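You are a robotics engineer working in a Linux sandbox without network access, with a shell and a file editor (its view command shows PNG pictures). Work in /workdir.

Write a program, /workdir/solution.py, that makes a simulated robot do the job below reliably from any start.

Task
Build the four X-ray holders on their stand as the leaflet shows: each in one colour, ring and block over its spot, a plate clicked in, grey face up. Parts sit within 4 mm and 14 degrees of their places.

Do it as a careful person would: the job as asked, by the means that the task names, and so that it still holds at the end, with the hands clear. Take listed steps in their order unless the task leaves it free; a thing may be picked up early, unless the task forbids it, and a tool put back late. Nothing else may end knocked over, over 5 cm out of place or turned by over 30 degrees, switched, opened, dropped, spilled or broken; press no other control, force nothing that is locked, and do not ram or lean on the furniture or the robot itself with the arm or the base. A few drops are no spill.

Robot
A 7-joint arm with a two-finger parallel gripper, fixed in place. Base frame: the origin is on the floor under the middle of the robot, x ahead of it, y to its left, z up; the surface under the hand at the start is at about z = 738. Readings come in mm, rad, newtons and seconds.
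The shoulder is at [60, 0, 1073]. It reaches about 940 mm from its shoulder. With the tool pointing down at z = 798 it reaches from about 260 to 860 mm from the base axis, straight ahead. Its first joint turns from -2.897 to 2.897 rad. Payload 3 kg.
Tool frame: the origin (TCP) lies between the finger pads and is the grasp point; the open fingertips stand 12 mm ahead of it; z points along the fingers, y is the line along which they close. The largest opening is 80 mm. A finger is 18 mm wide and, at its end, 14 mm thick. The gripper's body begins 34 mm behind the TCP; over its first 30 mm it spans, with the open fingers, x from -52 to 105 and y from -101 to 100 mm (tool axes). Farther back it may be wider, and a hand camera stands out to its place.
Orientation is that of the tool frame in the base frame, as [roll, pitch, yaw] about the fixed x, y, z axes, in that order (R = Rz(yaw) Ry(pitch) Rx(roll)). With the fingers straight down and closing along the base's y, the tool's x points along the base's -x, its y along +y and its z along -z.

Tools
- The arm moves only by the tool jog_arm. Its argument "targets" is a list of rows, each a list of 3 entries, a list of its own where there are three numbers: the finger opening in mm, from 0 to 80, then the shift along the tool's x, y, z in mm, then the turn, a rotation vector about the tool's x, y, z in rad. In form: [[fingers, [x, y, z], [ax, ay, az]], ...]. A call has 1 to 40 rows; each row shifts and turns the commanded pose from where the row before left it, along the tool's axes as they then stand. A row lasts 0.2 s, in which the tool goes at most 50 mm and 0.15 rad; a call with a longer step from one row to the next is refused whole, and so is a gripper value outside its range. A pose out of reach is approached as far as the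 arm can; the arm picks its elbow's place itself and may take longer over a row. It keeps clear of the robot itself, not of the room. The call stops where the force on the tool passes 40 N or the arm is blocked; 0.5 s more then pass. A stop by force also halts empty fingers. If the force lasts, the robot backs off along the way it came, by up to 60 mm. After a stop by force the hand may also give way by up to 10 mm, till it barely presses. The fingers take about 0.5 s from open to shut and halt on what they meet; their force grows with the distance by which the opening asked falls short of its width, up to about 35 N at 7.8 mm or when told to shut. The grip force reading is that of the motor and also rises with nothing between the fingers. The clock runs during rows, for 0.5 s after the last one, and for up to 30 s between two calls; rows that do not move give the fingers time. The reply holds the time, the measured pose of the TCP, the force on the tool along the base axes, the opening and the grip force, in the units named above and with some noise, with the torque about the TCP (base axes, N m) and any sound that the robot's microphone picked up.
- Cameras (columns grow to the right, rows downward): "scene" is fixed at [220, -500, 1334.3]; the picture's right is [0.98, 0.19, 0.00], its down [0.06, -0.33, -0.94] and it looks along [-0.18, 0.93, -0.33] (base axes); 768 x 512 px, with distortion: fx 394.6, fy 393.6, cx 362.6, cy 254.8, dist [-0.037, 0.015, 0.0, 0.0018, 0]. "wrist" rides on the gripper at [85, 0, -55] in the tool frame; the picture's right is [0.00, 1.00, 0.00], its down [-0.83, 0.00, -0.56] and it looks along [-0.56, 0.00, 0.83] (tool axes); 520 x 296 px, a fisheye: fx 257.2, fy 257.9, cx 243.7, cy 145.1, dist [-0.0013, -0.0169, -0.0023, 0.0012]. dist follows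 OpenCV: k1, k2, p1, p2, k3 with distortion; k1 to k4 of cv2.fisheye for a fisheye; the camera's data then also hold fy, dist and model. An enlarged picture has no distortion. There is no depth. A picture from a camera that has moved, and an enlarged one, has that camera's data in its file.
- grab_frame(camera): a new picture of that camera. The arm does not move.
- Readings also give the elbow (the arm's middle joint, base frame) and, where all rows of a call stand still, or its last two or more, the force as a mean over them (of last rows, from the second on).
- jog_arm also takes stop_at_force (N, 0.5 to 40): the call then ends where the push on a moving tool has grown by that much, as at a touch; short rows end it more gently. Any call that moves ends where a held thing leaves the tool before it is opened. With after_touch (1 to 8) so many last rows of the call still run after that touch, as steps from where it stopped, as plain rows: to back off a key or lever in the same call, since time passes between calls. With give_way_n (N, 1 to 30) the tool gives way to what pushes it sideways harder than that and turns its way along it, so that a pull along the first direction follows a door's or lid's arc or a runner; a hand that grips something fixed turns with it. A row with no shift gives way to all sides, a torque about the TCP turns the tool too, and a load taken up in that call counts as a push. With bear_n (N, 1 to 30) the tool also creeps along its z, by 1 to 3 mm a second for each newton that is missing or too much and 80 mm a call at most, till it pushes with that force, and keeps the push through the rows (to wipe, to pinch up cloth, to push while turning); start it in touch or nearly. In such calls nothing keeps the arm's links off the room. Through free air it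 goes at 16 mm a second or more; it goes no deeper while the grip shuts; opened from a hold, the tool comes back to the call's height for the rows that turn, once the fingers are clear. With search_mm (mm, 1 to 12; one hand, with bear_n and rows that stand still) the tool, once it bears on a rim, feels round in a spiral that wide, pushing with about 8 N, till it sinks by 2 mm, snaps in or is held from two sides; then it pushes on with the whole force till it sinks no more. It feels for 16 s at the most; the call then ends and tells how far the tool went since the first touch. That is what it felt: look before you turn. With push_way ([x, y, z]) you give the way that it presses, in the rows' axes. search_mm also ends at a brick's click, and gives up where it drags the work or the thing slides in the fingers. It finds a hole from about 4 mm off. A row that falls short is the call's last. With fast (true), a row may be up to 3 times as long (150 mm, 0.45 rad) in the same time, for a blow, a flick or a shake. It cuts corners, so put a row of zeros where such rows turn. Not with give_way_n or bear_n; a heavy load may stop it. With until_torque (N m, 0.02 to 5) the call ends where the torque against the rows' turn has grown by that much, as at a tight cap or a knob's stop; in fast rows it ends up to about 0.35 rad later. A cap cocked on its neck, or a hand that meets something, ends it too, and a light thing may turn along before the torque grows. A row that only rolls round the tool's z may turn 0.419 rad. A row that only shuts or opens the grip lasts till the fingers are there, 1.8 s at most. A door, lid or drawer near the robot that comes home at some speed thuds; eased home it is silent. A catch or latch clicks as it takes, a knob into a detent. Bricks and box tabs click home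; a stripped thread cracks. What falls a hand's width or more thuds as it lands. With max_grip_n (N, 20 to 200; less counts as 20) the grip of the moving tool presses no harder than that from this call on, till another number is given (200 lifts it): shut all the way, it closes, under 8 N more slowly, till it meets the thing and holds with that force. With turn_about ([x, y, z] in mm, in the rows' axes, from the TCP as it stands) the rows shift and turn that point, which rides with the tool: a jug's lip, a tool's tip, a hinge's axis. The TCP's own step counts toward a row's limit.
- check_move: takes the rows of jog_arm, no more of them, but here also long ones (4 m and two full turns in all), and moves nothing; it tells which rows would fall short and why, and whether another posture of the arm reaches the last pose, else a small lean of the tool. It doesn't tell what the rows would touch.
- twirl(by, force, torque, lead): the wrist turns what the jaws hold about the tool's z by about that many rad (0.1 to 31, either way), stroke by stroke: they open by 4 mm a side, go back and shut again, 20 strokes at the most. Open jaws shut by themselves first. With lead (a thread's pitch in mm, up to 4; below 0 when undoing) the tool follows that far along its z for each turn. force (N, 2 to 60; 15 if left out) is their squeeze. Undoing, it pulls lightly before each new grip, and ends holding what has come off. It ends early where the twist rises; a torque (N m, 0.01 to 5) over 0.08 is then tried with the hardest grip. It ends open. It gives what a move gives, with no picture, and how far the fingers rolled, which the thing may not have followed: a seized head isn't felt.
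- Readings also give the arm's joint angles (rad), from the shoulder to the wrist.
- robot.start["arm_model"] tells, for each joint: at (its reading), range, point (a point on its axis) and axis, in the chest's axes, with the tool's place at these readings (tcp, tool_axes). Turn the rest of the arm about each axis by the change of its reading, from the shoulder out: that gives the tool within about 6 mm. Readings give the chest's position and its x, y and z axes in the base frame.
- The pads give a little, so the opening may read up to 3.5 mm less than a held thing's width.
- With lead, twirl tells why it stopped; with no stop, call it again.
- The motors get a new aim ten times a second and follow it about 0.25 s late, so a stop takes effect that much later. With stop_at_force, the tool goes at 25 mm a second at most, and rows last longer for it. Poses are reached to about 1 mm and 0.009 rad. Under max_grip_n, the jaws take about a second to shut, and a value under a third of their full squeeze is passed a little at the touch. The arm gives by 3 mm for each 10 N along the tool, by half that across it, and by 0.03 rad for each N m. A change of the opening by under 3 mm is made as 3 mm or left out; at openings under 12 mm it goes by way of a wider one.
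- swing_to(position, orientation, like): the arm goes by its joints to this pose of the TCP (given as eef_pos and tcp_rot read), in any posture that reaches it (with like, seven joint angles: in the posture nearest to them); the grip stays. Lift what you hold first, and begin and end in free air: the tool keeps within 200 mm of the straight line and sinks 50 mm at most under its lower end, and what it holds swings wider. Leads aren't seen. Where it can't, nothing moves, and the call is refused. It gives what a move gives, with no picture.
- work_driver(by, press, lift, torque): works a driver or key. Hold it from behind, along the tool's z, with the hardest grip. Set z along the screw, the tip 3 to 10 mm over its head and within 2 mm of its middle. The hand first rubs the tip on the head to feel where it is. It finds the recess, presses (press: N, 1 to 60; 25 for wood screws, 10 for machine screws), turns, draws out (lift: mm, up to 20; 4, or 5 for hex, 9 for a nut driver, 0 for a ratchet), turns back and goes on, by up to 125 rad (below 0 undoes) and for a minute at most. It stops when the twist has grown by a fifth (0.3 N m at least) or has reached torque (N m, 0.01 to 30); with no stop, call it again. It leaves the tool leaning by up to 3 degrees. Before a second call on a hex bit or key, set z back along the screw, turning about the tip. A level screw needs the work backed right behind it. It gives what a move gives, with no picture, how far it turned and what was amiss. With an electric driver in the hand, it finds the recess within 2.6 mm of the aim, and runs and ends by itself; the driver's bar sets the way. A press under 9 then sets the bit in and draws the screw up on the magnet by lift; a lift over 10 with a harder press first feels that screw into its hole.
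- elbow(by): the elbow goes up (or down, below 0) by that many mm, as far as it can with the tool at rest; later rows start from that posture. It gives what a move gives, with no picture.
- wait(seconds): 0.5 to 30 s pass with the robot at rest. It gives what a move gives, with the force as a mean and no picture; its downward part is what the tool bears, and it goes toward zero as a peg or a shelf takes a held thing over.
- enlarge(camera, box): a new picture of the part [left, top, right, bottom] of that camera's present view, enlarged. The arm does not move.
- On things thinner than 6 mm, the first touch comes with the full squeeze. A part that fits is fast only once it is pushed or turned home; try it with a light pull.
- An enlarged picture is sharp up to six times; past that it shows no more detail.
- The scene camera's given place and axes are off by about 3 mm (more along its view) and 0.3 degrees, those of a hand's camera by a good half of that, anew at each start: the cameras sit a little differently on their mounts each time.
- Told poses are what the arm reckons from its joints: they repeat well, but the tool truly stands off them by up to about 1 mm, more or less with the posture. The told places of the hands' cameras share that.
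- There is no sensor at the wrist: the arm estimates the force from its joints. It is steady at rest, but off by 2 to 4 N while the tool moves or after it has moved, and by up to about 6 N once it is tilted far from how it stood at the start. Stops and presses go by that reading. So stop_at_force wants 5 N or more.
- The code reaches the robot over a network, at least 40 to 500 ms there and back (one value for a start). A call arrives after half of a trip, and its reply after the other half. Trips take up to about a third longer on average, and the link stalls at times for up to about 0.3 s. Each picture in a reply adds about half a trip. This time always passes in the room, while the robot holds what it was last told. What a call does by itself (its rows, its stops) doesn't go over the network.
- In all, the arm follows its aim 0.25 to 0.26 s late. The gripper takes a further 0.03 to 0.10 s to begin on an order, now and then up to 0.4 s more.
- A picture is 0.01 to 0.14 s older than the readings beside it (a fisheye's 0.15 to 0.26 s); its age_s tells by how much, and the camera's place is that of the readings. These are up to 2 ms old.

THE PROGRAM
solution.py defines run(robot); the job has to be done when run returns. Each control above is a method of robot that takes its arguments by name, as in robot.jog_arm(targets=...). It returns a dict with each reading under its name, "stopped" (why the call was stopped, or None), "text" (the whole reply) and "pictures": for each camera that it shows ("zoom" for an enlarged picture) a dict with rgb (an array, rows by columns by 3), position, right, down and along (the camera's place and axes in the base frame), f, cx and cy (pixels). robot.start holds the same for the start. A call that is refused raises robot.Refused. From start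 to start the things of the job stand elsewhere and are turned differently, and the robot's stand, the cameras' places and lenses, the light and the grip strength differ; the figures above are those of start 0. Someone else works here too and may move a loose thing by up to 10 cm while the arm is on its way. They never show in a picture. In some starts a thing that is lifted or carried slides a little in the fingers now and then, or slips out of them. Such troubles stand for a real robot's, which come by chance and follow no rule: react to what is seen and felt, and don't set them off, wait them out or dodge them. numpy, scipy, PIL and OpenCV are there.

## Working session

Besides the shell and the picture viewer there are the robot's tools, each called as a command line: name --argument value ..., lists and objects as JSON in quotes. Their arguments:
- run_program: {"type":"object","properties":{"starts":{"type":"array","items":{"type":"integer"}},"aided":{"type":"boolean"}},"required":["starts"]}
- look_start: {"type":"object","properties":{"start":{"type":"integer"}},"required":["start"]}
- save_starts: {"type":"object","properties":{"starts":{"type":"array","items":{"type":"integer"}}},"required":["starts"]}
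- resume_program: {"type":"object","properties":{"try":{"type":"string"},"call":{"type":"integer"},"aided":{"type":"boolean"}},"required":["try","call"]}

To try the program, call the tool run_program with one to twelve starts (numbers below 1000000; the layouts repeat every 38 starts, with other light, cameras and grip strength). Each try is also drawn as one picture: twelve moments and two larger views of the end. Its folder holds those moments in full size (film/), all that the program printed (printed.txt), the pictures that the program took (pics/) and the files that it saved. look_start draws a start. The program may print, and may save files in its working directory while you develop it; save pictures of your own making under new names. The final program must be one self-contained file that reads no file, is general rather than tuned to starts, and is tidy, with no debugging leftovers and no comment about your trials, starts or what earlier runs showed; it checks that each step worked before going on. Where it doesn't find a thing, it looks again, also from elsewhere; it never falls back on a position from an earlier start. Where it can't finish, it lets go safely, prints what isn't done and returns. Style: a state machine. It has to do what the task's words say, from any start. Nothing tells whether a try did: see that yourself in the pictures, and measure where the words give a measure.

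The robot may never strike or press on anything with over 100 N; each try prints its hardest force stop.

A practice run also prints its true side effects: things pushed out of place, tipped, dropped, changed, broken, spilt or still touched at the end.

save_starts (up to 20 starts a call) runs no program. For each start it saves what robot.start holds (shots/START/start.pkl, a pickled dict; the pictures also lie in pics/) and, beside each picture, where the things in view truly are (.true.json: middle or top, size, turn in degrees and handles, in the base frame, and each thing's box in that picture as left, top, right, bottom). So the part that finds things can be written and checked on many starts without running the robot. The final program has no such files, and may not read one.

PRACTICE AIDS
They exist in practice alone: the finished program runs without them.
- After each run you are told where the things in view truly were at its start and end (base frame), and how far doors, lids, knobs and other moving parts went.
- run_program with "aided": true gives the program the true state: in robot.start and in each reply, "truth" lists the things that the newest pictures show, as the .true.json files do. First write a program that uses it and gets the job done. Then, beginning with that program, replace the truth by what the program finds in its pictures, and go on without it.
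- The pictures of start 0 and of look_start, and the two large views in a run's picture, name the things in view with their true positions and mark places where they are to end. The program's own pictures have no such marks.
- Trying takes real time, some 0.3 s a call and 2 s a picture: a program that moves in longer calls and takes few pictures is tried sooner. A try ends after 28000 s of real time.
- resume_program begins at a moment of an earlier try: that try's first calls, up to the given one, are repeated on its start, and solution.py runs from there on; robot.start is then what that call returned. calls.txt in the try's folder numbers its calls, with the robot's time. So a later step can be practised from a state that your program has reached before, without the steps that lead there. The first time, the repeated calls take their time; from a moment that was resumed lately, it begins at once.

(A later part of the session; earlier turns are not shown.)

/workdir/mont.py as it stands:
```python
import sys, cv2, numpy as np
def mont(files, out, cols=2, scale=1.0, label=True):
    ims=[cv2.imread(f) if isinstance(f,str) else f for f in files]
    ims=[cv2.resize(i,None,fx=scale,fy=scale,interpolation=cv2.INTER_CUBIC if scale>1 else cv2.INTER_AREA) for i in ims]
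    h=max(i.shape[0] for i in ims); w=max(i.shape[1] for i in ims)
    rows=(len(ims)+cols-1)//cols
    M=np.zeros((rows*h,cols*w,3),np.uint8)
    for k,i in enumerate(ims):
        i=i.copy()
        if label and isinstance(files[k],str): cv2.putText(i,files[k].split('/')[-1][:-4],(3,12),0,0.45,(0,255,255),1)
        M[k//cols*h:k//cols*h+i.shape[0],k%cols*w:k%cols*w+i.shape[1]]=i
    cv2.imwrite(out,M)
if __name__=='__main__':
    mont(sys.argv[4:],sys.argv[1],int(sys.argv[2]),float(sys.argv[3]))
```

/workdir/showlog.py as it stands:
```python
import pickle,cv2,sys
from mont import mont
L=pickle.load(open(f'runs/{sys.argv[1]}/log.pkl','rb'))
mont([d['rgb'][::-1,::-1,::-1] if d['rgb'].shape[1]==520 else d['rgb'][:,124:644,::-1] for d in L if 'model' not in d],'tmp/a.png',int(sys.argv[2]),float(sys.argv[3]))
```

```bash
cd /workdir && cat src/40_arm.py; cat dev2.py; cat dev.py; cat truth.py; cat py
```

```text
# ---------------------------------------------------------------- the robot

LINKS = np.array([[60, 0, 1073], [0, 0, 0], [0, 0, 316], [82.5, 0, 0], [-82.5, 0, 384], [0, 0, 0], [-88, 0, 207.0]])
JOINTS_LOW = np.array([-2.7, -1.6, -1.2, 0.72, -2.0, -0.42, -3.52])
JOINTS_HIGH = np.array([2.7, 1.6, 1.2, 2.9, 2.0, 3.0, 1.95])
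SURFACE_Z = 738.0
POINTING_DOWN = turn(Y * np.pi)


class Setback(Exception):
    """A step did not go as planned."""


def forward(joints):
    """For rows of joint angles: the tool's poses, and the joints' places and axes (base frame)."""
    count = len(joints)
    poses, places, axes = np.tile(np.eye(4), (count, 1, 1)), [], []
    for k, link in enumerate(LINKS):
        i, j, axis = (2, 0, 1) if k % 2 else (0, 1, 2)
        step = np.tile(shift(*link), (count, 1, 1))
        step[:, i, i] = step[:, j, j] = np.cos(joints[:, k])
        step[:, j, i], step[:, i, j] = np.sin(joints[:, k]), -np.sin(joints[:, k])
        poses = poses @ step
        places.append(poses[:, :3, 3])
        axes.append(poses[:, :3, axis])
    return poses, np.stack(places, 1), np.stack(axes, 1)


def postures(goals):
    """Joint angles with a raised elbow for tool poses (base frame), and which of them are in easy reach."""
    wrist = goals[:, :3, 3] - 207 * goals[:, :3, 2] - LINKS[0]
    heading = np.arctan2(wrist[:, 1], wrist[:, 0])
    yaw = np.arctan2(-goals[:, 0, 1] - goals[:, 1, 0], goals[:, 1, 1] - goals[:, 0, 0])
    joints = np.tile([0, 0.5, 0, 1.7, 0, 0.95, 0], (len(goals), 1))
    joints[:, 0], joints[:, 6] = heading, (heading - yaw + 1.25 * np.pi) % (2 * np.pi) - 1.25 * np.pi
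    for pull in [0.4] * 22 + [0] * 4:
        poses, places, axes = forward(joints)
        turns = Rotation.from_matrix(goals[:, :3, :3] @ poses[:, :3, :3].swapaxes(1, 2)).as_rotvec()
        error = np.c_[(goals - poses)[:, :3, 3] / 400, turns]
        slopes = np.concatenate([np.cross(axes, places[:, -1:] - places) / 400, axes], 2)
        beyond = joints - np.clip(joints, JOINTS_LOW + 0.15, JOINTS_HIGH - 0.15)
        wish = -pull * (joints * [0, 0, 1, 0, 0.5, 0, 0] + 3 * beyond)
        rest = error - np.einsum("nj,njk->nk", wish, slopes)
        step = wish + (slopes @ np.linalg.solve(slopes.swapaxes(1, 2) @ slopes + 1e-3 * np.eye(6), rest[..., None]))[..., 0]
        joints = joints + step * np.minimum(1, 0.4 / (np.abs(step).max(1, keepdims=True) + 1e-9))
    return joints, (np.abs(error).max(1) < 1e-3) & ((joints > JOINTS_LOW) & (joints < JOINTS_HIGH)).all(1)


class Hand:
    """The robot's hand and its camera, moved by poses in the working frame."""

    def __init__(self, robot):
        self.robot = robot
        self.frame, self.mount, self.white = np.eye(4), MOUNT, np.ones(3)
        self.lens = None
        self.clicked = False
        self.read(robot.start)
        self.aim, self.opening, self.steady = self.pose, min(self.width, 80.0), True

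    def work_in(self, frame):
        change = inv(frame) @ self.frame
        self.frame, self.pose, self.aim = frame, change @ self.pose, change @ self.aim

    def read(self, reply):
        pose = shift(*reply["eef_pos"])
        pose[:3, :3] = Rotation.from_euler("xyz", reply["tcp_rot"]).as_matrix()
        self.pose = inv(self.frame) @ pose
        self.joints = np.array(reply["joint angles"], float)
        self.width = reply["width"]
        self.push = reply.get("mean force", reply["force"])[2]
        self.clicked |= "click" in reply["text"]

    def call(self, control, **arguments):
        """Runs a control that moves; tells whether it ran to its end."""
        try:
            reply = getattr(self.robot, control)(**arguments)
        except self.robot.Refused as refusal:
            raise Setback(f"{control} was refused: {refusal}") from None
        self.read(reply)
        return not reply["stopped"] and "out of reach" not in reply["text"]

    def move(self, goal, speed=200, rest=0, **options):
        """Goes straight to a pose at about that speed in mm/s; tells whether it got there unstopped."""
        length, degrees = apart(self.aim, goal)
        count = int(max(1, np.ceil(length / (0.2 * speed)), np.ceil(degrees / 7)))
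        way = [between(self.aim, goal, k / count) for k in range(count + 1)] + [goal] * rest
        steps = [twist(inv(a) @ b).round(6).tolist() for a, b in zip(way, way[1:])]
        rows = [[float(self.opening), step[:3], step[3:]] for step in steps]
        arrived = all(self.call("jog_arm", targets=rows[k:k + 40], **options) for k in range(0, len(rows), 40))
        self.aim, self.steady = goal if arrived else self.pose, arrived and rest >= 2
        return arrived

    def go(self, goal, speed=200, rest=0, **options):
        """A move through free air."""
        if not self.move(goal, speed, rest, **options):
            raise Setback("the arm stopped on its way")
        length, degrees = apart(self.pose, goal)
        if length > 2 or degrees > 1:
            self.aim = self.pose

    def settle(self, goal, point=(0, 0, 0), within=0.3):
        """Takes out what the motors leave of the way to a pose, judged at a point in tool axes."""
        for _ in range(4):
            length, degrees = apart(self.pose, goal, point)
            if length < within and degrees < 0.5:
                break
            self.aim = between(self.pose, goal, 0.25)
            self.go(goal, 50, rest=1)

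    def swing(self, goal, joints):
        base = self.frame @ goal
        arrived = self.call("swing_to", position=base[:3, 3].tolist(), like=joints.tolist(),
                            orientation=Rotation.from_matrix(base[:3, :3]).as_euler("xyz").tolist())
        self.aim, self.steady = goal if arrived else self.pose, False
        if not arrived:
            raise Setback("the arm stopped on its way")

    def grip(self, opening, **options):
        self.opening = opening
        self.move(self.aim, rest=2, **options)

    def reaches(self, poses):
        return postures(self.frame @ np.reshape(poses, (-1, 4, 4)))

    def outward(self, point):
        """The level direction from the robot's shoulder to a point."""
        return unit((point - place(inv(self.frame), LINKS[0])) * [1, 1, 0])

    def bodies(self, tool):
        """The fingers and the palm as they stand now."""
        fingers = [(FINGER, tool @ turn(Z * a) @ shift(y=self.width / 2 - 0.7)) for a in (0, np.pi)]
        return fingers + [(PALM, tool)]

    def photo(self, points=None):
        """A picture of the whole view, or an enlarged one of the part that holds the points."""
        if not self.steady:
            self.steady = self.call("wait", seconds=0.5)
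        if points is None:
            data = self.robot.grab_frame(camera="wrist")["pictures"]["wrist"]
            self.lens = Lens(data)
            rgb = data["rgb"].reshape(-1, 3).astype(float)
            rgb = rgb[(rgb.min(1) > 40) & (rgb.max(1) < 250)]
            self.white = np.median(rgb / rgb.mean(1, keepdims=True), axis=0) if len(rgb) else self.white
        else:
            uv = np.clip(self.lens.pixels(place(inv(self.pose @ self.mount), points)), 0, self.lens.size)
            half = np.minimum(max(np.ptp(uv, axis=0).max() / 2, 42), self.lens.size / 2)
            middle = np.clip((uv.min(0) + uv.max(0)) / 2, half, self.lens.size - half)
            window = np.r_[middle - half, middle + half].astype(int).tolist()
            data = self.robot.enlarge(camera="wrist", box=window)["pictures"]["zoom"]
        picture = Picture(data, inv(self.frame), self.mount, self.white)
        picture.hiders = self.bodies(picture.tool)
        return picture


import dev, pickle, json, time
from dev import matframe, sorted_truth, start, truth, mont
import glob
for f in sorted(glob.glob('/workdir/src/[0-7][0-9]_*.py')): exec(compile(open(f).read(),f,'exec'))
def draw(pic,items,flip=True,edges=None):
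    im=np.clip(pic.rgb[:,:,::-1],0,255).astype(np.uint8).copy()
    for shape,pose in items:
        p,_=shape.outline(place(inv(pose),pic.eye)); w=place(pose,p)
        for u in pic.pixels(w[~pic.hidden(w)]): 
            if np.abs(u).max()<5000: cv2.circle(im,tuple((u*16).astype(int)),16,(0,255,255),-1,cv2.LINE_AA,4)
    for e in edges or []:
        for u,f in zip(e.uv,e.found):
            if f: cv2.circle(im,tuple((u*16).astype(int)),12,(0,0,255),-1,cv2.LINE_AA,4)
    return im[::-1,::-1].copy() if flip else im
def bundle(P,free,bodies,reaches=(4,3,2,1.5,1,.7,.5,.4),mount=lambda P:nudge([P[k] for k in ('mx','my','mz','ma','mb','mc')]),prior={}):
    """bodies: (shapefn,posefn,colour,pics)"""
    from scipy.optimize import least_squares
    for reach in reaches:
        E=[]
        for sf,pf,col,pics in bodies:
            sh=Shape(sf(P),1.0); tree=cKDTree(sh.points); es=[]
            for pic in pics:
                pic.set_mount(MOUNT@mount(P)); e=Edges(pic,sh,col,pf(P),reach); e.idx=tree.query(e.points)[1]; es.append(e)
            E.append((sh,es))
        def res(x,split=False):
            Q=dict(P); Q.update(zip(free,x)); out=[]; M=MOUNT@mount(Q)
            for (sf,pf,col,pics),(sh,es) in zip(bodies,E):
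                a,b=np.vstack(sf(Q))[sh.ends.T]; pts=a+(b-a)*sh.shares; T=pf(Q)
                for e in es:
                    e.points=pts[e.idx]; e.picture.set_mount(M); out.append((e.errors(T)+(e.normals@[Q.get('du',0),Q.get('dv',0)]+Q.get('fat',0))/e.scale)[e.found>0])
            if split: return out
            return np.concatenate(out+[[(Q[k]-m)/s*0.1 for k,(m,s) in prior.items()]])
        r=least_squares(res,[P[k] for k in free],loss='cauchy',f_scale=reach/4,x_scale='jac',max_nfev=8); P.update(zip(free,r.x))
    print([(len(o),round(float(np.median(np.abs(o))),2)) for o in res(r.x,True) if len(o)])
    print({k:round(float(P[k]),4 if abs(P[k])<0.1 else 2) for k in free})
    return P
exec(open('/workdir/src/xlib.py').read()); exec(open('/workdir/src/xkin.py').read())
from truth import *
from mont import mont
np.set_printoptions(suppress=True,linewidth=160,precision=2)
def ray(c,u,v):
    d=c['along']+c['right']*(u-c['cx'])/c['f']+c['down']*(v-c['cy'])/c['f']; return d/np.linalg.norm(d)
def tri(obs):
    A=np.zeros((3,3)); b=np.zeros(3)
    for c,u,v in obs:
        d=ray(c,u,v); M=np.eye(3)-np.outer(d,d); A+=M; b+=M@c['position']
    return np.linalg.solve(A,b)
def sorted_truth(s):
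    order=json.load(open(f'shots/{s}/pics/000_scene.true.json'))['things']; return order
import json,pickle,numpy as np
def truth(s):
    out=[]
    for c in ('scene','wrist'):
        for t in json.load(open(f'shots/{s}/pics/000_{c}.true.json'))['things']:
            if not any(o['name']==t['name'] and o['centre']==t['centre'] for o in out): out.append(t)
    return out
def start(s): return pickle.load(open(f'shots/{s}/start.pkl','rb'))
#!/bin/bash
PYTHONPATH=$PYTHONPATH:/workdir exec python3 "$@"
```

View /workdir/start0/pics/000_scene.png

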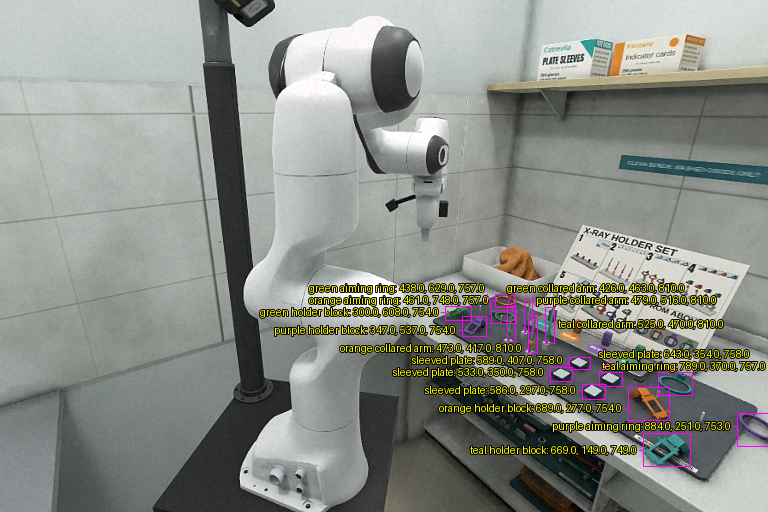

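View /workdir/start0/pics/000_wrist.png

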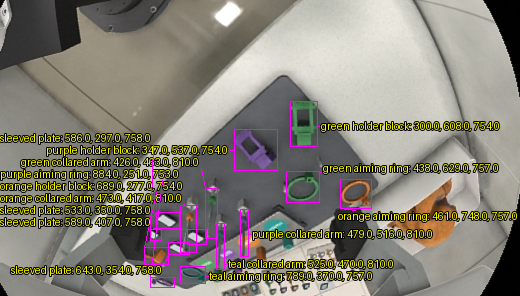

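```bash
cd /workdir && cat src/xlib.py src/e4h.py src/e4.py src/e5.py; ls runs runs/007_start2; cat runs/007_start2/calls.txt | head -150
```

```text
import numpy as np, cv2, pickle, time
from scipy.spatial.transform import Rotation as Rot
def rv(v): return Rot.from_rotvec(np.asarray(v,float)).as_matrix()
def lg(R): return Rot.from_matrix(R).as_rotvec()
def Rz(a): return rv([0,0,a])
def Ry(a): return rv([0,a,0])
def Rx(a): return rv([a,0,0])
DOWN=np.diag([-1.,1,-1])
def pose(r): return np.array(r['eef_pos'],float), Rot.from_euler('xyz',r['tcp_rot']).as_matrix()
def proj(c,P):
    P=np.atleast_2d(P)-c['position']; X=np.stack([P@c['right'],P@c['down'],P@c['along']],1)
    fy=c.get('fy',c['f'])
    if c.get('model')=='fisheye':
        r=np.hypot(X[:,0],X[:,1])+1e-12; t=np.arctan2(r,X[:,2]); k=c['dist']
        td=t*(1+k[0]*t**2+k[1]*t**4+k[2]*t**6+k[3]*t**8); x=X[:,0]/r*td; y=X[:,1]/r*td
    else:
        x=X[:,0]/X[:,2]; y=X[:,1]/X[:,2]
        if 'dist' in c:
            k=c['dist']; r2=x*x+y*y; g=1+k[0]*r2+k[1]*r2*r2+k[4]*r2**3
            x,y=x*g+2*k[2]*x*y+k[3]*(r2+2*x*x), y*g+k[2]*(r2+2*y*y)+2*k[3]*x*y
    return np.stack([c['f']*x+c['cx'],fy*y+c['cy']],1)
class X:
    def __init__(s,robot):
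        s.robot=robot; s.r=robot.start; s.p,s.R=pose(s.r); s.w=s.r['width'] if s.r['finger_force']<3 else 0; s.log=[]
    def note(s,tag,r):
        print(tag,'t',r['clock'],r['eef_pos'],r['tcp_rot'],'F',r['force'],'M',r['moment'],'w',r['width'],r['finger_force'],r['stopped'],[l for l in r['text'].split('\n') if l.split(':')[0] not in r])
    def go(s,p,R=None,w=None,step=40,turn=0.12,hold=0,tag='go',**kw):
        R=s.R if R is None else R; p=np.asarray(p,float)
        if w is not None: s.w=w
        a=lg(s.R.T@R); n=int(max(1,np.ceil(np.linalg.norm(p-s.p)/step),np.ceil(np.linalg.norm(a)/turn)))
        rows=[]; Rc=s.R
        for i in range(n):
            rows.append([s.w,list(Rc.T@(p-s.p)/n),list(a/n)]); Rc=Rc@rv(a/n)
        rows+=[[s.w,[0,0,0],[0,0,0]]]*hold
        for i in range(0,len(rows),40):
            t=time.time(); s.r=s.robot.jog_arm(targets=rows[i:i+40],**kw)
            if s.r['stopped']: break
        s.p,s.R=p,R
        mp,mR=pose(s.r); s.note(tag+' err %s'%(mp-p).round(1),s.r)
        if s.r['stopped'] or 'out of reach' in s.r['text']: s.p,s.R=mp,mR; print('RESYNC',s.r['text'].split('\n')[0])
        return s.r
    def swing(s,p,R,like):
        s.r=s.robot.swing_to(position=list(map(float,p)),orientation=list(Rot.from_matrix(R).as_euler('xyz')),like=list(map(float,like)))
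        s.p,s.R=np.array(p,float),R; mp,mR=pose(s.r); s.note('swing err %s dq %s'%((mp-p).round(1),(s.r['joint angles']-like).round(2)),s.r)
    def cam(s):
        p,R=pose(s.r); c=dict(s.robot.start['pictures']['wrist']) if 'wrist' in s.robot.start['pictures'] else dict(f=257.,cx=245.,cy=146.,model='fisheye',dist=[0,0,0,0])
        c.update(position=p+R@[85,0,-55],right=R@[0,1,0],down=R@[-.8264,0,-.5631],along=R@[-.5631,0,.8264]); return c
    def zoom(s,P,half,tag='',camera='wrist'):
        c=s.cam() if camera=='wrist' else s.robot.start['pictures']['scene']
        W,H=(520,296) if camera=='wrist' else (768,512)
        u=proj(c,P)[0]; h=min(max(c['f']*half/np.linalg.norm(P-c['position']),40),H/2-1)
        u=np.clip(u,[h,h],[W-h,H-h])
        r=s.robot.enlarge(camera=camera,box=[int(u[0]-h),int(u[1]-h),int(u[0]+h),int(u[1]+h)]); s.keep(tag,r,'zoom'); return r
    def grab(s,tag='',camera='wrist'):
        r=s.robot.grab_frame(camera=camera); s.keep(tag,r,camera); return r
    def keep(s,tag,r,k):
        d=dict(r['pictures'][k]); d['tag']=tag; d['read']={a:b for a,b in s.r.items() if a!='pictures'}; d['reply']={a:b for a,b in r.items() if a!='pictures'}; s.log.append(d)
    def look(s,P,dist,az,el):
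        """camera at dist from P, looking along azimuth az, el from straight down"""
        R=Rz(az)@Ry(-(el-np.radians(34.27)))@DOWN
        c=np.asarray(P)-dist*(R@[-.5631,0,.8264]); return c-R@[85,0,-55],R
    def save(s): pickle.dump(s.log,open('log.pkl','wb'))
def matframe(T):
    P=np.array([t['centre'] for t in T if t['name'].endswith(('arm','plate'))])
    c=P.mean(0); e=(P[6]-P[4]+P[7]-P[5]+P[0]-P[2]+P[1]-P[3]); f=P[0]-P[1]+P[2]-P[3]+P[4]-P[5]+P[6]-P[7]
    yaw=np.arctan2(e[1]-f[0],e[0]+f[1]); c[2]=P[0,2]-62.5
    return c,yaw
def run(robot):
    x=X(robot); d=np.radians
    c=np.array([489.92, 525.71, 754.8]); RM=Rz(-0.6407)
    M=lambda *p: c+RM@np.array(p,float)
    def note(tag,r):
        p=RM.T@(np.array(r['eef_pos'])-c)
        print(tag.split(' err')[0],'t',r['clock'],p.round(1),'cmdz %.1f'%(x.p[2]-c[2]),'F',(RM.T@r['force']).round(1),'w',r['width'],r['finger_force'],r['stopped'],{k:v for k,v in r.items() if k not in robot.start and 'allow' not in k})
    x.note=note
    def tr(n):
        for t in x.r['truth']:
            if t['name']==n: print('   TRUTH',n,(RM.T@(np.array(t['centre'])-c)).round(1),t['yaw'],t['tilt'])
    def tool(t,flip=False): return RM@Rz(np.pi/2)@Ry(-d(t))@DOWN@Rz(np.pi*flip)
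    def at(P,R): return P-3*R[:,2]
    def hop(P,R):
        x.go([x.p[0],x.p[1],c[2]+270],tag='up'); hi=np.array([P[0],P[1],c[2]+270]); x.swing(hi,R,ik0(hi,R)); x.go(P,R,hold=2,tag='down')
    def push(n,step):
        for i in range(n):
            r=x.go(x.p-[0,0,step],hold=1,tag='push')
            if r['force'][2]>27: break
def run(robot):
    x=X(robot); d=np.radians
    c=np.array([489.92, 525.71, 754.8]); RM=Rz(-0.6407)
    M=lambda *p: c+RM@np.array(p,float)
    def note(tag,r):
        p=RM.T@(np.array(r['eef_pos'])-c)
        print(tag.split(' err')[0],'t',r['clock'],p.round(1),'cmdz %.1f'%(x.p[2]-c[2]),'F',(RM.T@r['force']).round(1),'w',r['width'],r['finger_force'],r['stopped'],{k:v for k,v in r.items() if k not in robot.start and 'allow' not in k})
    x.note=note
    def tr(n):
        for t in x.r['truth']:
            if t['name']==n: print('   TRUTH',n,(RM.T@(np.array(t['centre'])-c)).round(1),t['yaw'],t['tilt'])
    def tool(t,flip=False): return RM@Rz(np.pi/2)@Ry(-d(t))@DOWN@Rz(np.pi*flip)
    def at(P,R): return P-3*R[:,2]
    def hop(P,R):
        x.go([x.p[0],x.p[1],c[2]+270],tag='up'); hi=np.array([P[0],P[1],c[2]+270]); x.swing(hi,R,ik0(hi,R)); x.go(P,R,hold=2,tag='down')
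    def push(n,step):
        for i in range(n):
            r=x.go(x.p-[0,0,step],hold=1,tag='push')
            if r['force'][2]>27: break
    R=tool(25)
    hop(at(M(-116,-133,150),R),R); x.go(at(M(-116,-133,113),R),w=30,hold=1); x.go(x.p,w=0,hold=2,tag='shut')
    x.go(x.p+[0,0,30],step=10,tag='lift')
    hop(at(M(39,0,50+113+8),R),R); x.zoom(M(39,0,75),45); x.grab()
    x.go(x.p-[0,0,8]); push(16,3); x.go(x.p,w=30,hold=2,tag='open'); x.grab(); x.zoom(M(39,0,60),30); x.go(x.p+[0,0,30]); tr('purple collared arm')
    hop(at(M(-208.2,11.8,60),R),R); x.zoom(M(-208,-15,5),50); x.go(at(M(-208.2,11.8,15),R),step=15,hold=1); x.go(x.p,w=0,hold=2,tag='shut')
    hop(at(M(39,0,145+15+8),R),R); x.zoom(M(39,-10,150),45); tr('green aiming ring')
    x.go(x.p-[0,0,8]); push(12,4); x.zoom(x.p,45); x.go(x.p,w=30,hold=2,tag='open'); x.go(x.p+[0,0,50]); x.grab(); x.go(x.p); tr('green aiming ring')
    R=tool(10); x.w=40
    hop(at(M(-205.3,-118.5,70),R),R); x.go(at(M(-205.3,-118.5,32),R),step=15,hold=1); x.go(x.p,w=0,hold=2,tag='shut'); x.go(x.p+[0,0,30],step=10,tag='lift')
    hop(at(M(39,0,145+26+8),R),R); x.zoom(M(39,-10,165),45); tr('purple holder block')
    x.go(x.p-[0,0,8]); push(16,2.5); x.go(x.p,w=40,hold=2,tag='open'); x.go(x.p+[0,0,50]); x.grab(); x.go(x.p); tr('purple holder block')
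    x.w=50
    hop(at(M(114.6,-213,50),R),R); x.go(at(M(114.6,-213,13),R),step=15,hold=1); x.go(x.p,w=0,hold=5,tag='shut',max_grip_n=20)
    hop(at(M(39,-36,172),R),R); x.zoom(M(39,-36,160),45); x.go(x.p-[0,0,8]); push(18,1.2); x.zoom(x.p,45); x.go(x.p,w=50,hold=2,tag='open'); x.go(x.p+[0,0,50]); x.zoom(M(39,-36,155),45); x.go(x.p); tr('purple holder block'); tr('sleeved plate')
    x.go(x.p+[-80,-80,100]); x.zoom(M(39,-20,100),70,camera='scene')
    x.save()
    R=tool(10); x.go(M(39,-36,185),R,w=0,hold=3)
    x.go(M(39,-21,172),R,hold=1); push(14,1.5); x.zoom(x.p+[0,0,-12],40); x.go(M(39,-36,195),w=50,hold=2); x.zoom(M(39,-36,150),40); x.go(x.p); tr('purple holder block'); tr('sleeved plate')
    p,R=x.look(M(39,-30,150),170,-0.6407+np.pi/2+d(85),d(85)); hop(p,R); x.zoom(M(39,-30,148),38); x.zoom(M(39,-25,100),70)
    x.save()
runs:
002_start0
003_start0
004_start2
005_start2
006_start0
007_start2
008_start2

runs/007_start2:
calls.txt
film
film.png
log.pkl
pics
printed.txt
solution.py
1 0.9 s jog_arm
2 3.6 s swing_to
3 5.4 s jog_arm
4 6.6 s jog_arm
5 8.2 s jog_arm
6 9.7 s jog_arm
7 11.3 s jog_arm
8 13.0 s swing_to
9 14.8 s jog_arm
10 15.2 s enlarge
11 15.7 s grab_frame
12 16.8 s jog_arm
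13 18.1 s jog_arm
14 19.3 s jog_arm
15 20.5 s jog_arm
16 21.6 s jog_arm
17 22.9 s jog_arm
18 24.1 s jog_arm
19 25.3 s jog_arm
20 26.5 s jog_arm
21 27.7 s jog_arm
22 28.9 s jog_arm
23 30.1 s jog_arm
24 31.3 s jog_arm
25 32.5 s jog_arm
26 33.8 s jog_arm
27 35.0 s jog_arm
28 36.2 s jog_arm
29 38.4 s jog_arm
30 38.7 s grab_frame
31 39.2 s enlarge
32 40.4 s jog_arm
33 42.0 s jog_arm
34 44.6 s swing_to
35 47.8 s jog_arm
36 48.1 s enlarge
37 49.8 s jog_arm
38 51.5 s jog_arm
39 53.7 s jog_arm
40 55.6 s swing_to
41 57.4 s jog_arm
42 57.7 s enlarge
43 58.8 s jog_arm
44 60.1 s jog_arm
45 61.3 s jog_arm
46 62.6 s jog_arm
47 63.8 s jog_arm
48 65.0 s jog_arm
49 66.3 s jog_arm
50 67.5 s jog_arm
51 68.7 s jog_arm
52 70.0 s jog_arm
53 71.2 s jog_arm
54 72.4 s jog_arm
55 73.6 s jog_arm
56 74.0 s enlarge
57 75.8 s jog_arm
58 77.0 s jog_arm
59 77.3 s grab_frame
60 78.5 s jog_arm
61 79.9 s jog_arm
62 82.4 s swing_to
63 85.4 s jog_arm
64 87.0 s jog_arm
65 88.7 s jog_arm
66 90.1 s jog_arm
67 92.1 s jog_arm
68 94.5 s swing_to
69 97.1 s jog_arm
70 97.4 s enlarge
71 98.5 s jog_arm
72 99.8 s jog_arm
73 101.0 s jog_arm
74 102.2 s jog_arm
75 103.4 s jog_arm
76 104.6 s jog_arm
77 105.8 s jog_arm
78 107.0 s jog_arm
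79 108.2 s jog_arm
80 109.5 s jog_arm
81 110.7 s jog_arm
82 111.9 s jog_arm
83 113.2 s jog_arm
84 114.4 s jog_arm
85 115.6 s jog_arm
86 116.8 s jog_arm
87 118.0 s jog_arm
88 120.2 s jog_arm
89 121.4 s jog_arm
90 121.8 s grab_frame
91 123.0 s jog_arm
92 124.4 s jog_arm
93 126.5 s swing_to
94 129.1 s jog_arm
95 130.7 s jog_arm
96 133.3 s jog_arm
97 135.6 s jog_arm
98 137.6 s swing_to
99 139.5 s jog_arm
100 139.8 s enlarge
101 140.9 s jog_arm
102 142.1 s jog_arm
103 143.4 s jog_arm
104 144.7 s jog_arm
105 145.9 s jog_arm
106 147.1 s jog_arm
107 148.3 s jog_arm
108 149.6 s jog_arm
109 150.8 s jog_arm
110 152.0 s jog_arm
111 153.7 s jog_arm
112 154.9 s jog_arm
113 156.2 s jog_arm
114 157.4 s jog_arm
115 158.7 s jog_arm
116 159.9 s jog_arm
117 161.2 s jog_arm
118 162.4 s jog_arm
119 163.7 s jog_arm
120 163.9 s enlarge
121 167.2 s jog_arm
122 168.4 s jog_arm
123 168.8 s enlarge
124 170.0 s jog_arm
125 171.6 s jog_arm
126 171.9 s enlarge
```

```bash
cd /workdir && ls tmp | head -80; ls runs/008_start2 runs/008_start2/pics runs/003_start0/pics; cat runs/008_start2/printed.txt; ./py showlog.py 008_start2 2 1
```

```text
P.pkl
a.png
b.png
c.png
t.py
runs/003_start0/pics:
000_scene.json
000_scene.png
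000_wrist.json
000_wrist.png
003_wrist.json
003_wrist.png
007_zoom.json
007_zoom.png
008_zoom.json
008_zoom.png
010_zoom.json
010_zoom.png
011_zoom.json
011_zoom.png
014_zoom.json
014_zoom.png
015_zoom.json
015_zoom.png
019_wrist.json
019_wrist.png
020_zoom.json
020_zoom.png
022_wrist.json
022_wrist.png
023_zoom.json
023_zoom.png
025_wrist.json
025_wrist.png
026_zoom.json
026_zoom.png
029_wrist.json
029_wrist.png
030_zoom.json
030_zoom.png

runs/008_start2:
calls.txt
film
film.png
log.pkl
pics
printed.txt
solution.py

runs/008_start2/pics:
153_zoom.json
153_zoom.png
172_zoom.json
172_zoom.png
174_zoom.json
174_zoom.png
180_zoom.json
180_zoom.png
181_zoom.json
181_zoom.png
go t 174.3 [ 38.2 -36.2 184.1] cmdz 185.0 F [ 0.6 -1.1 -0.3] w 0.0 21.7 None {'mean force': [-0.33, -0.34, -0.64]}
go t 175.5 [ 38.3 -21.3 171.9] cmdz 172.0 F [-0.8 -0.8 -1.8] w 0.0 20.9 None {}
push t 176.7 [ 38.4 -21.5 170.6] cmdz 170.5 F [-0.8 -0.8 -1.4] w 0.0 21.5 None {}
push t 177.9 [ 38.3 -21.4 168.9] cmdz 169.0 F [-0.6 -0.8 -0.7] w 0.0 21.0 None {}
push t 179.1 [ 38.3 -21.5 168.4] cmdz 167.5 F [-0.4 -1.6  1. ] w 0.0 21.5 None {}
push t 180.3 [ 38.4 -21.8 167.8] cmdz 166.0 F [-0.3 -1.7  3.3] w 0.0 20.6 None {}
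push t 181.5 [ 38.5 -21.7 167.7] cmdz 164.5 F [-0.2 -1.9  4.8] w 0.0 21.1 None {}
push t 182.7 [ 38.7 -21.4 167.4] cmdz 163.0 F [-0.2 -2.2  7.8] w 0.0 21.4 None {}
push t 183.9 [ 39.  -20.8 167.3] cmdz 161.5 F [-0.9 -2.7  9.9] w 0.0 21.2 None {}
push t 185.1 [ 38.5 -20.8 167.2] cmdz 160.0 F [-0.8 -2.7 11.5] w 0.0 20.4 None {}
push t 186.4 [ 38.6 -20.8 167. ] cmdz 158.5 F [-0.8 -3.7 15.1] w 0.0 20.8 None {}
push t 187.6 [ 38.7 -21.1 166.9] cmdz 157.0 F [-0.8 -3.3 16.6] w 0.0 21.0 None {}
push t 188.8 [ 38.9 -21.  166.7] cmdz 155.5 F [-0.7 -4.4 19.2] w 0.0 21.1 None {}
push t 190.1 [ 39.  -21.  166.6] cmdz 154.0 F [-0.9 -4.8 21. ] w 0.0 20.7 None {}
push t 191.3 [ 39.1 -20.6 166.4] cmdz 152.5 F [-1.5 -5.6 23.6] w 0.0 21.4 None {}
push t 192.5 [ 39.1 -20.2 166.7] cmdz 151.0 F [-1.7 -5.  23.3] w 0.0 21.3 None {}
go t 194.6 [ 37.8 -36.8 194.4] cmdz 195.0 F [-0.5 -1.6 -2.3] w 49.7 0.1 None {'mean force': [-1.27, -0.94, -1.93]}
go t 196.1 [ 37.8 -36.8 194.4] cmdz 195.0 F [-0.5 -1.6 -2.4] w 49.7 0.0 None {'mean force': [-1.36, -1.03, -2.31]}
   TRUTH purple holder block [ 37.8 -28.8 134.2] -37.0 3
   TRUTH sleeved plate [  39.7 -133.4   10.2] -37.0 0
   TRUTH sleeved plate [  40.3 -212.8   10.2] -37.0 0
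   TRUTH sleeved plate [ 114.7 -133.6   10.2] -37.0 0
   TRUTH sleeved plate [ 38.8 -41.8 152.2] -2.0 4
up t 197.4 [ 38.  -37.3 269.4] cmdz 270.0 F [ 0.  -2.7 -1.5] w 49.7 0.0 None {}
swing t 201.2 [112.  -35.8 269.8] cmdz 270.0 F [-1.2 -1.3 -2.3] w 49.7 0.0 None {}
down t 202.8 [111.9 -36.5 195.9] cmdz 195.8 F [-1.9 -3.2 -1.3] w 49.7 0.1 None {'mean force': [-3.08, -1.2, -1.85]}
```

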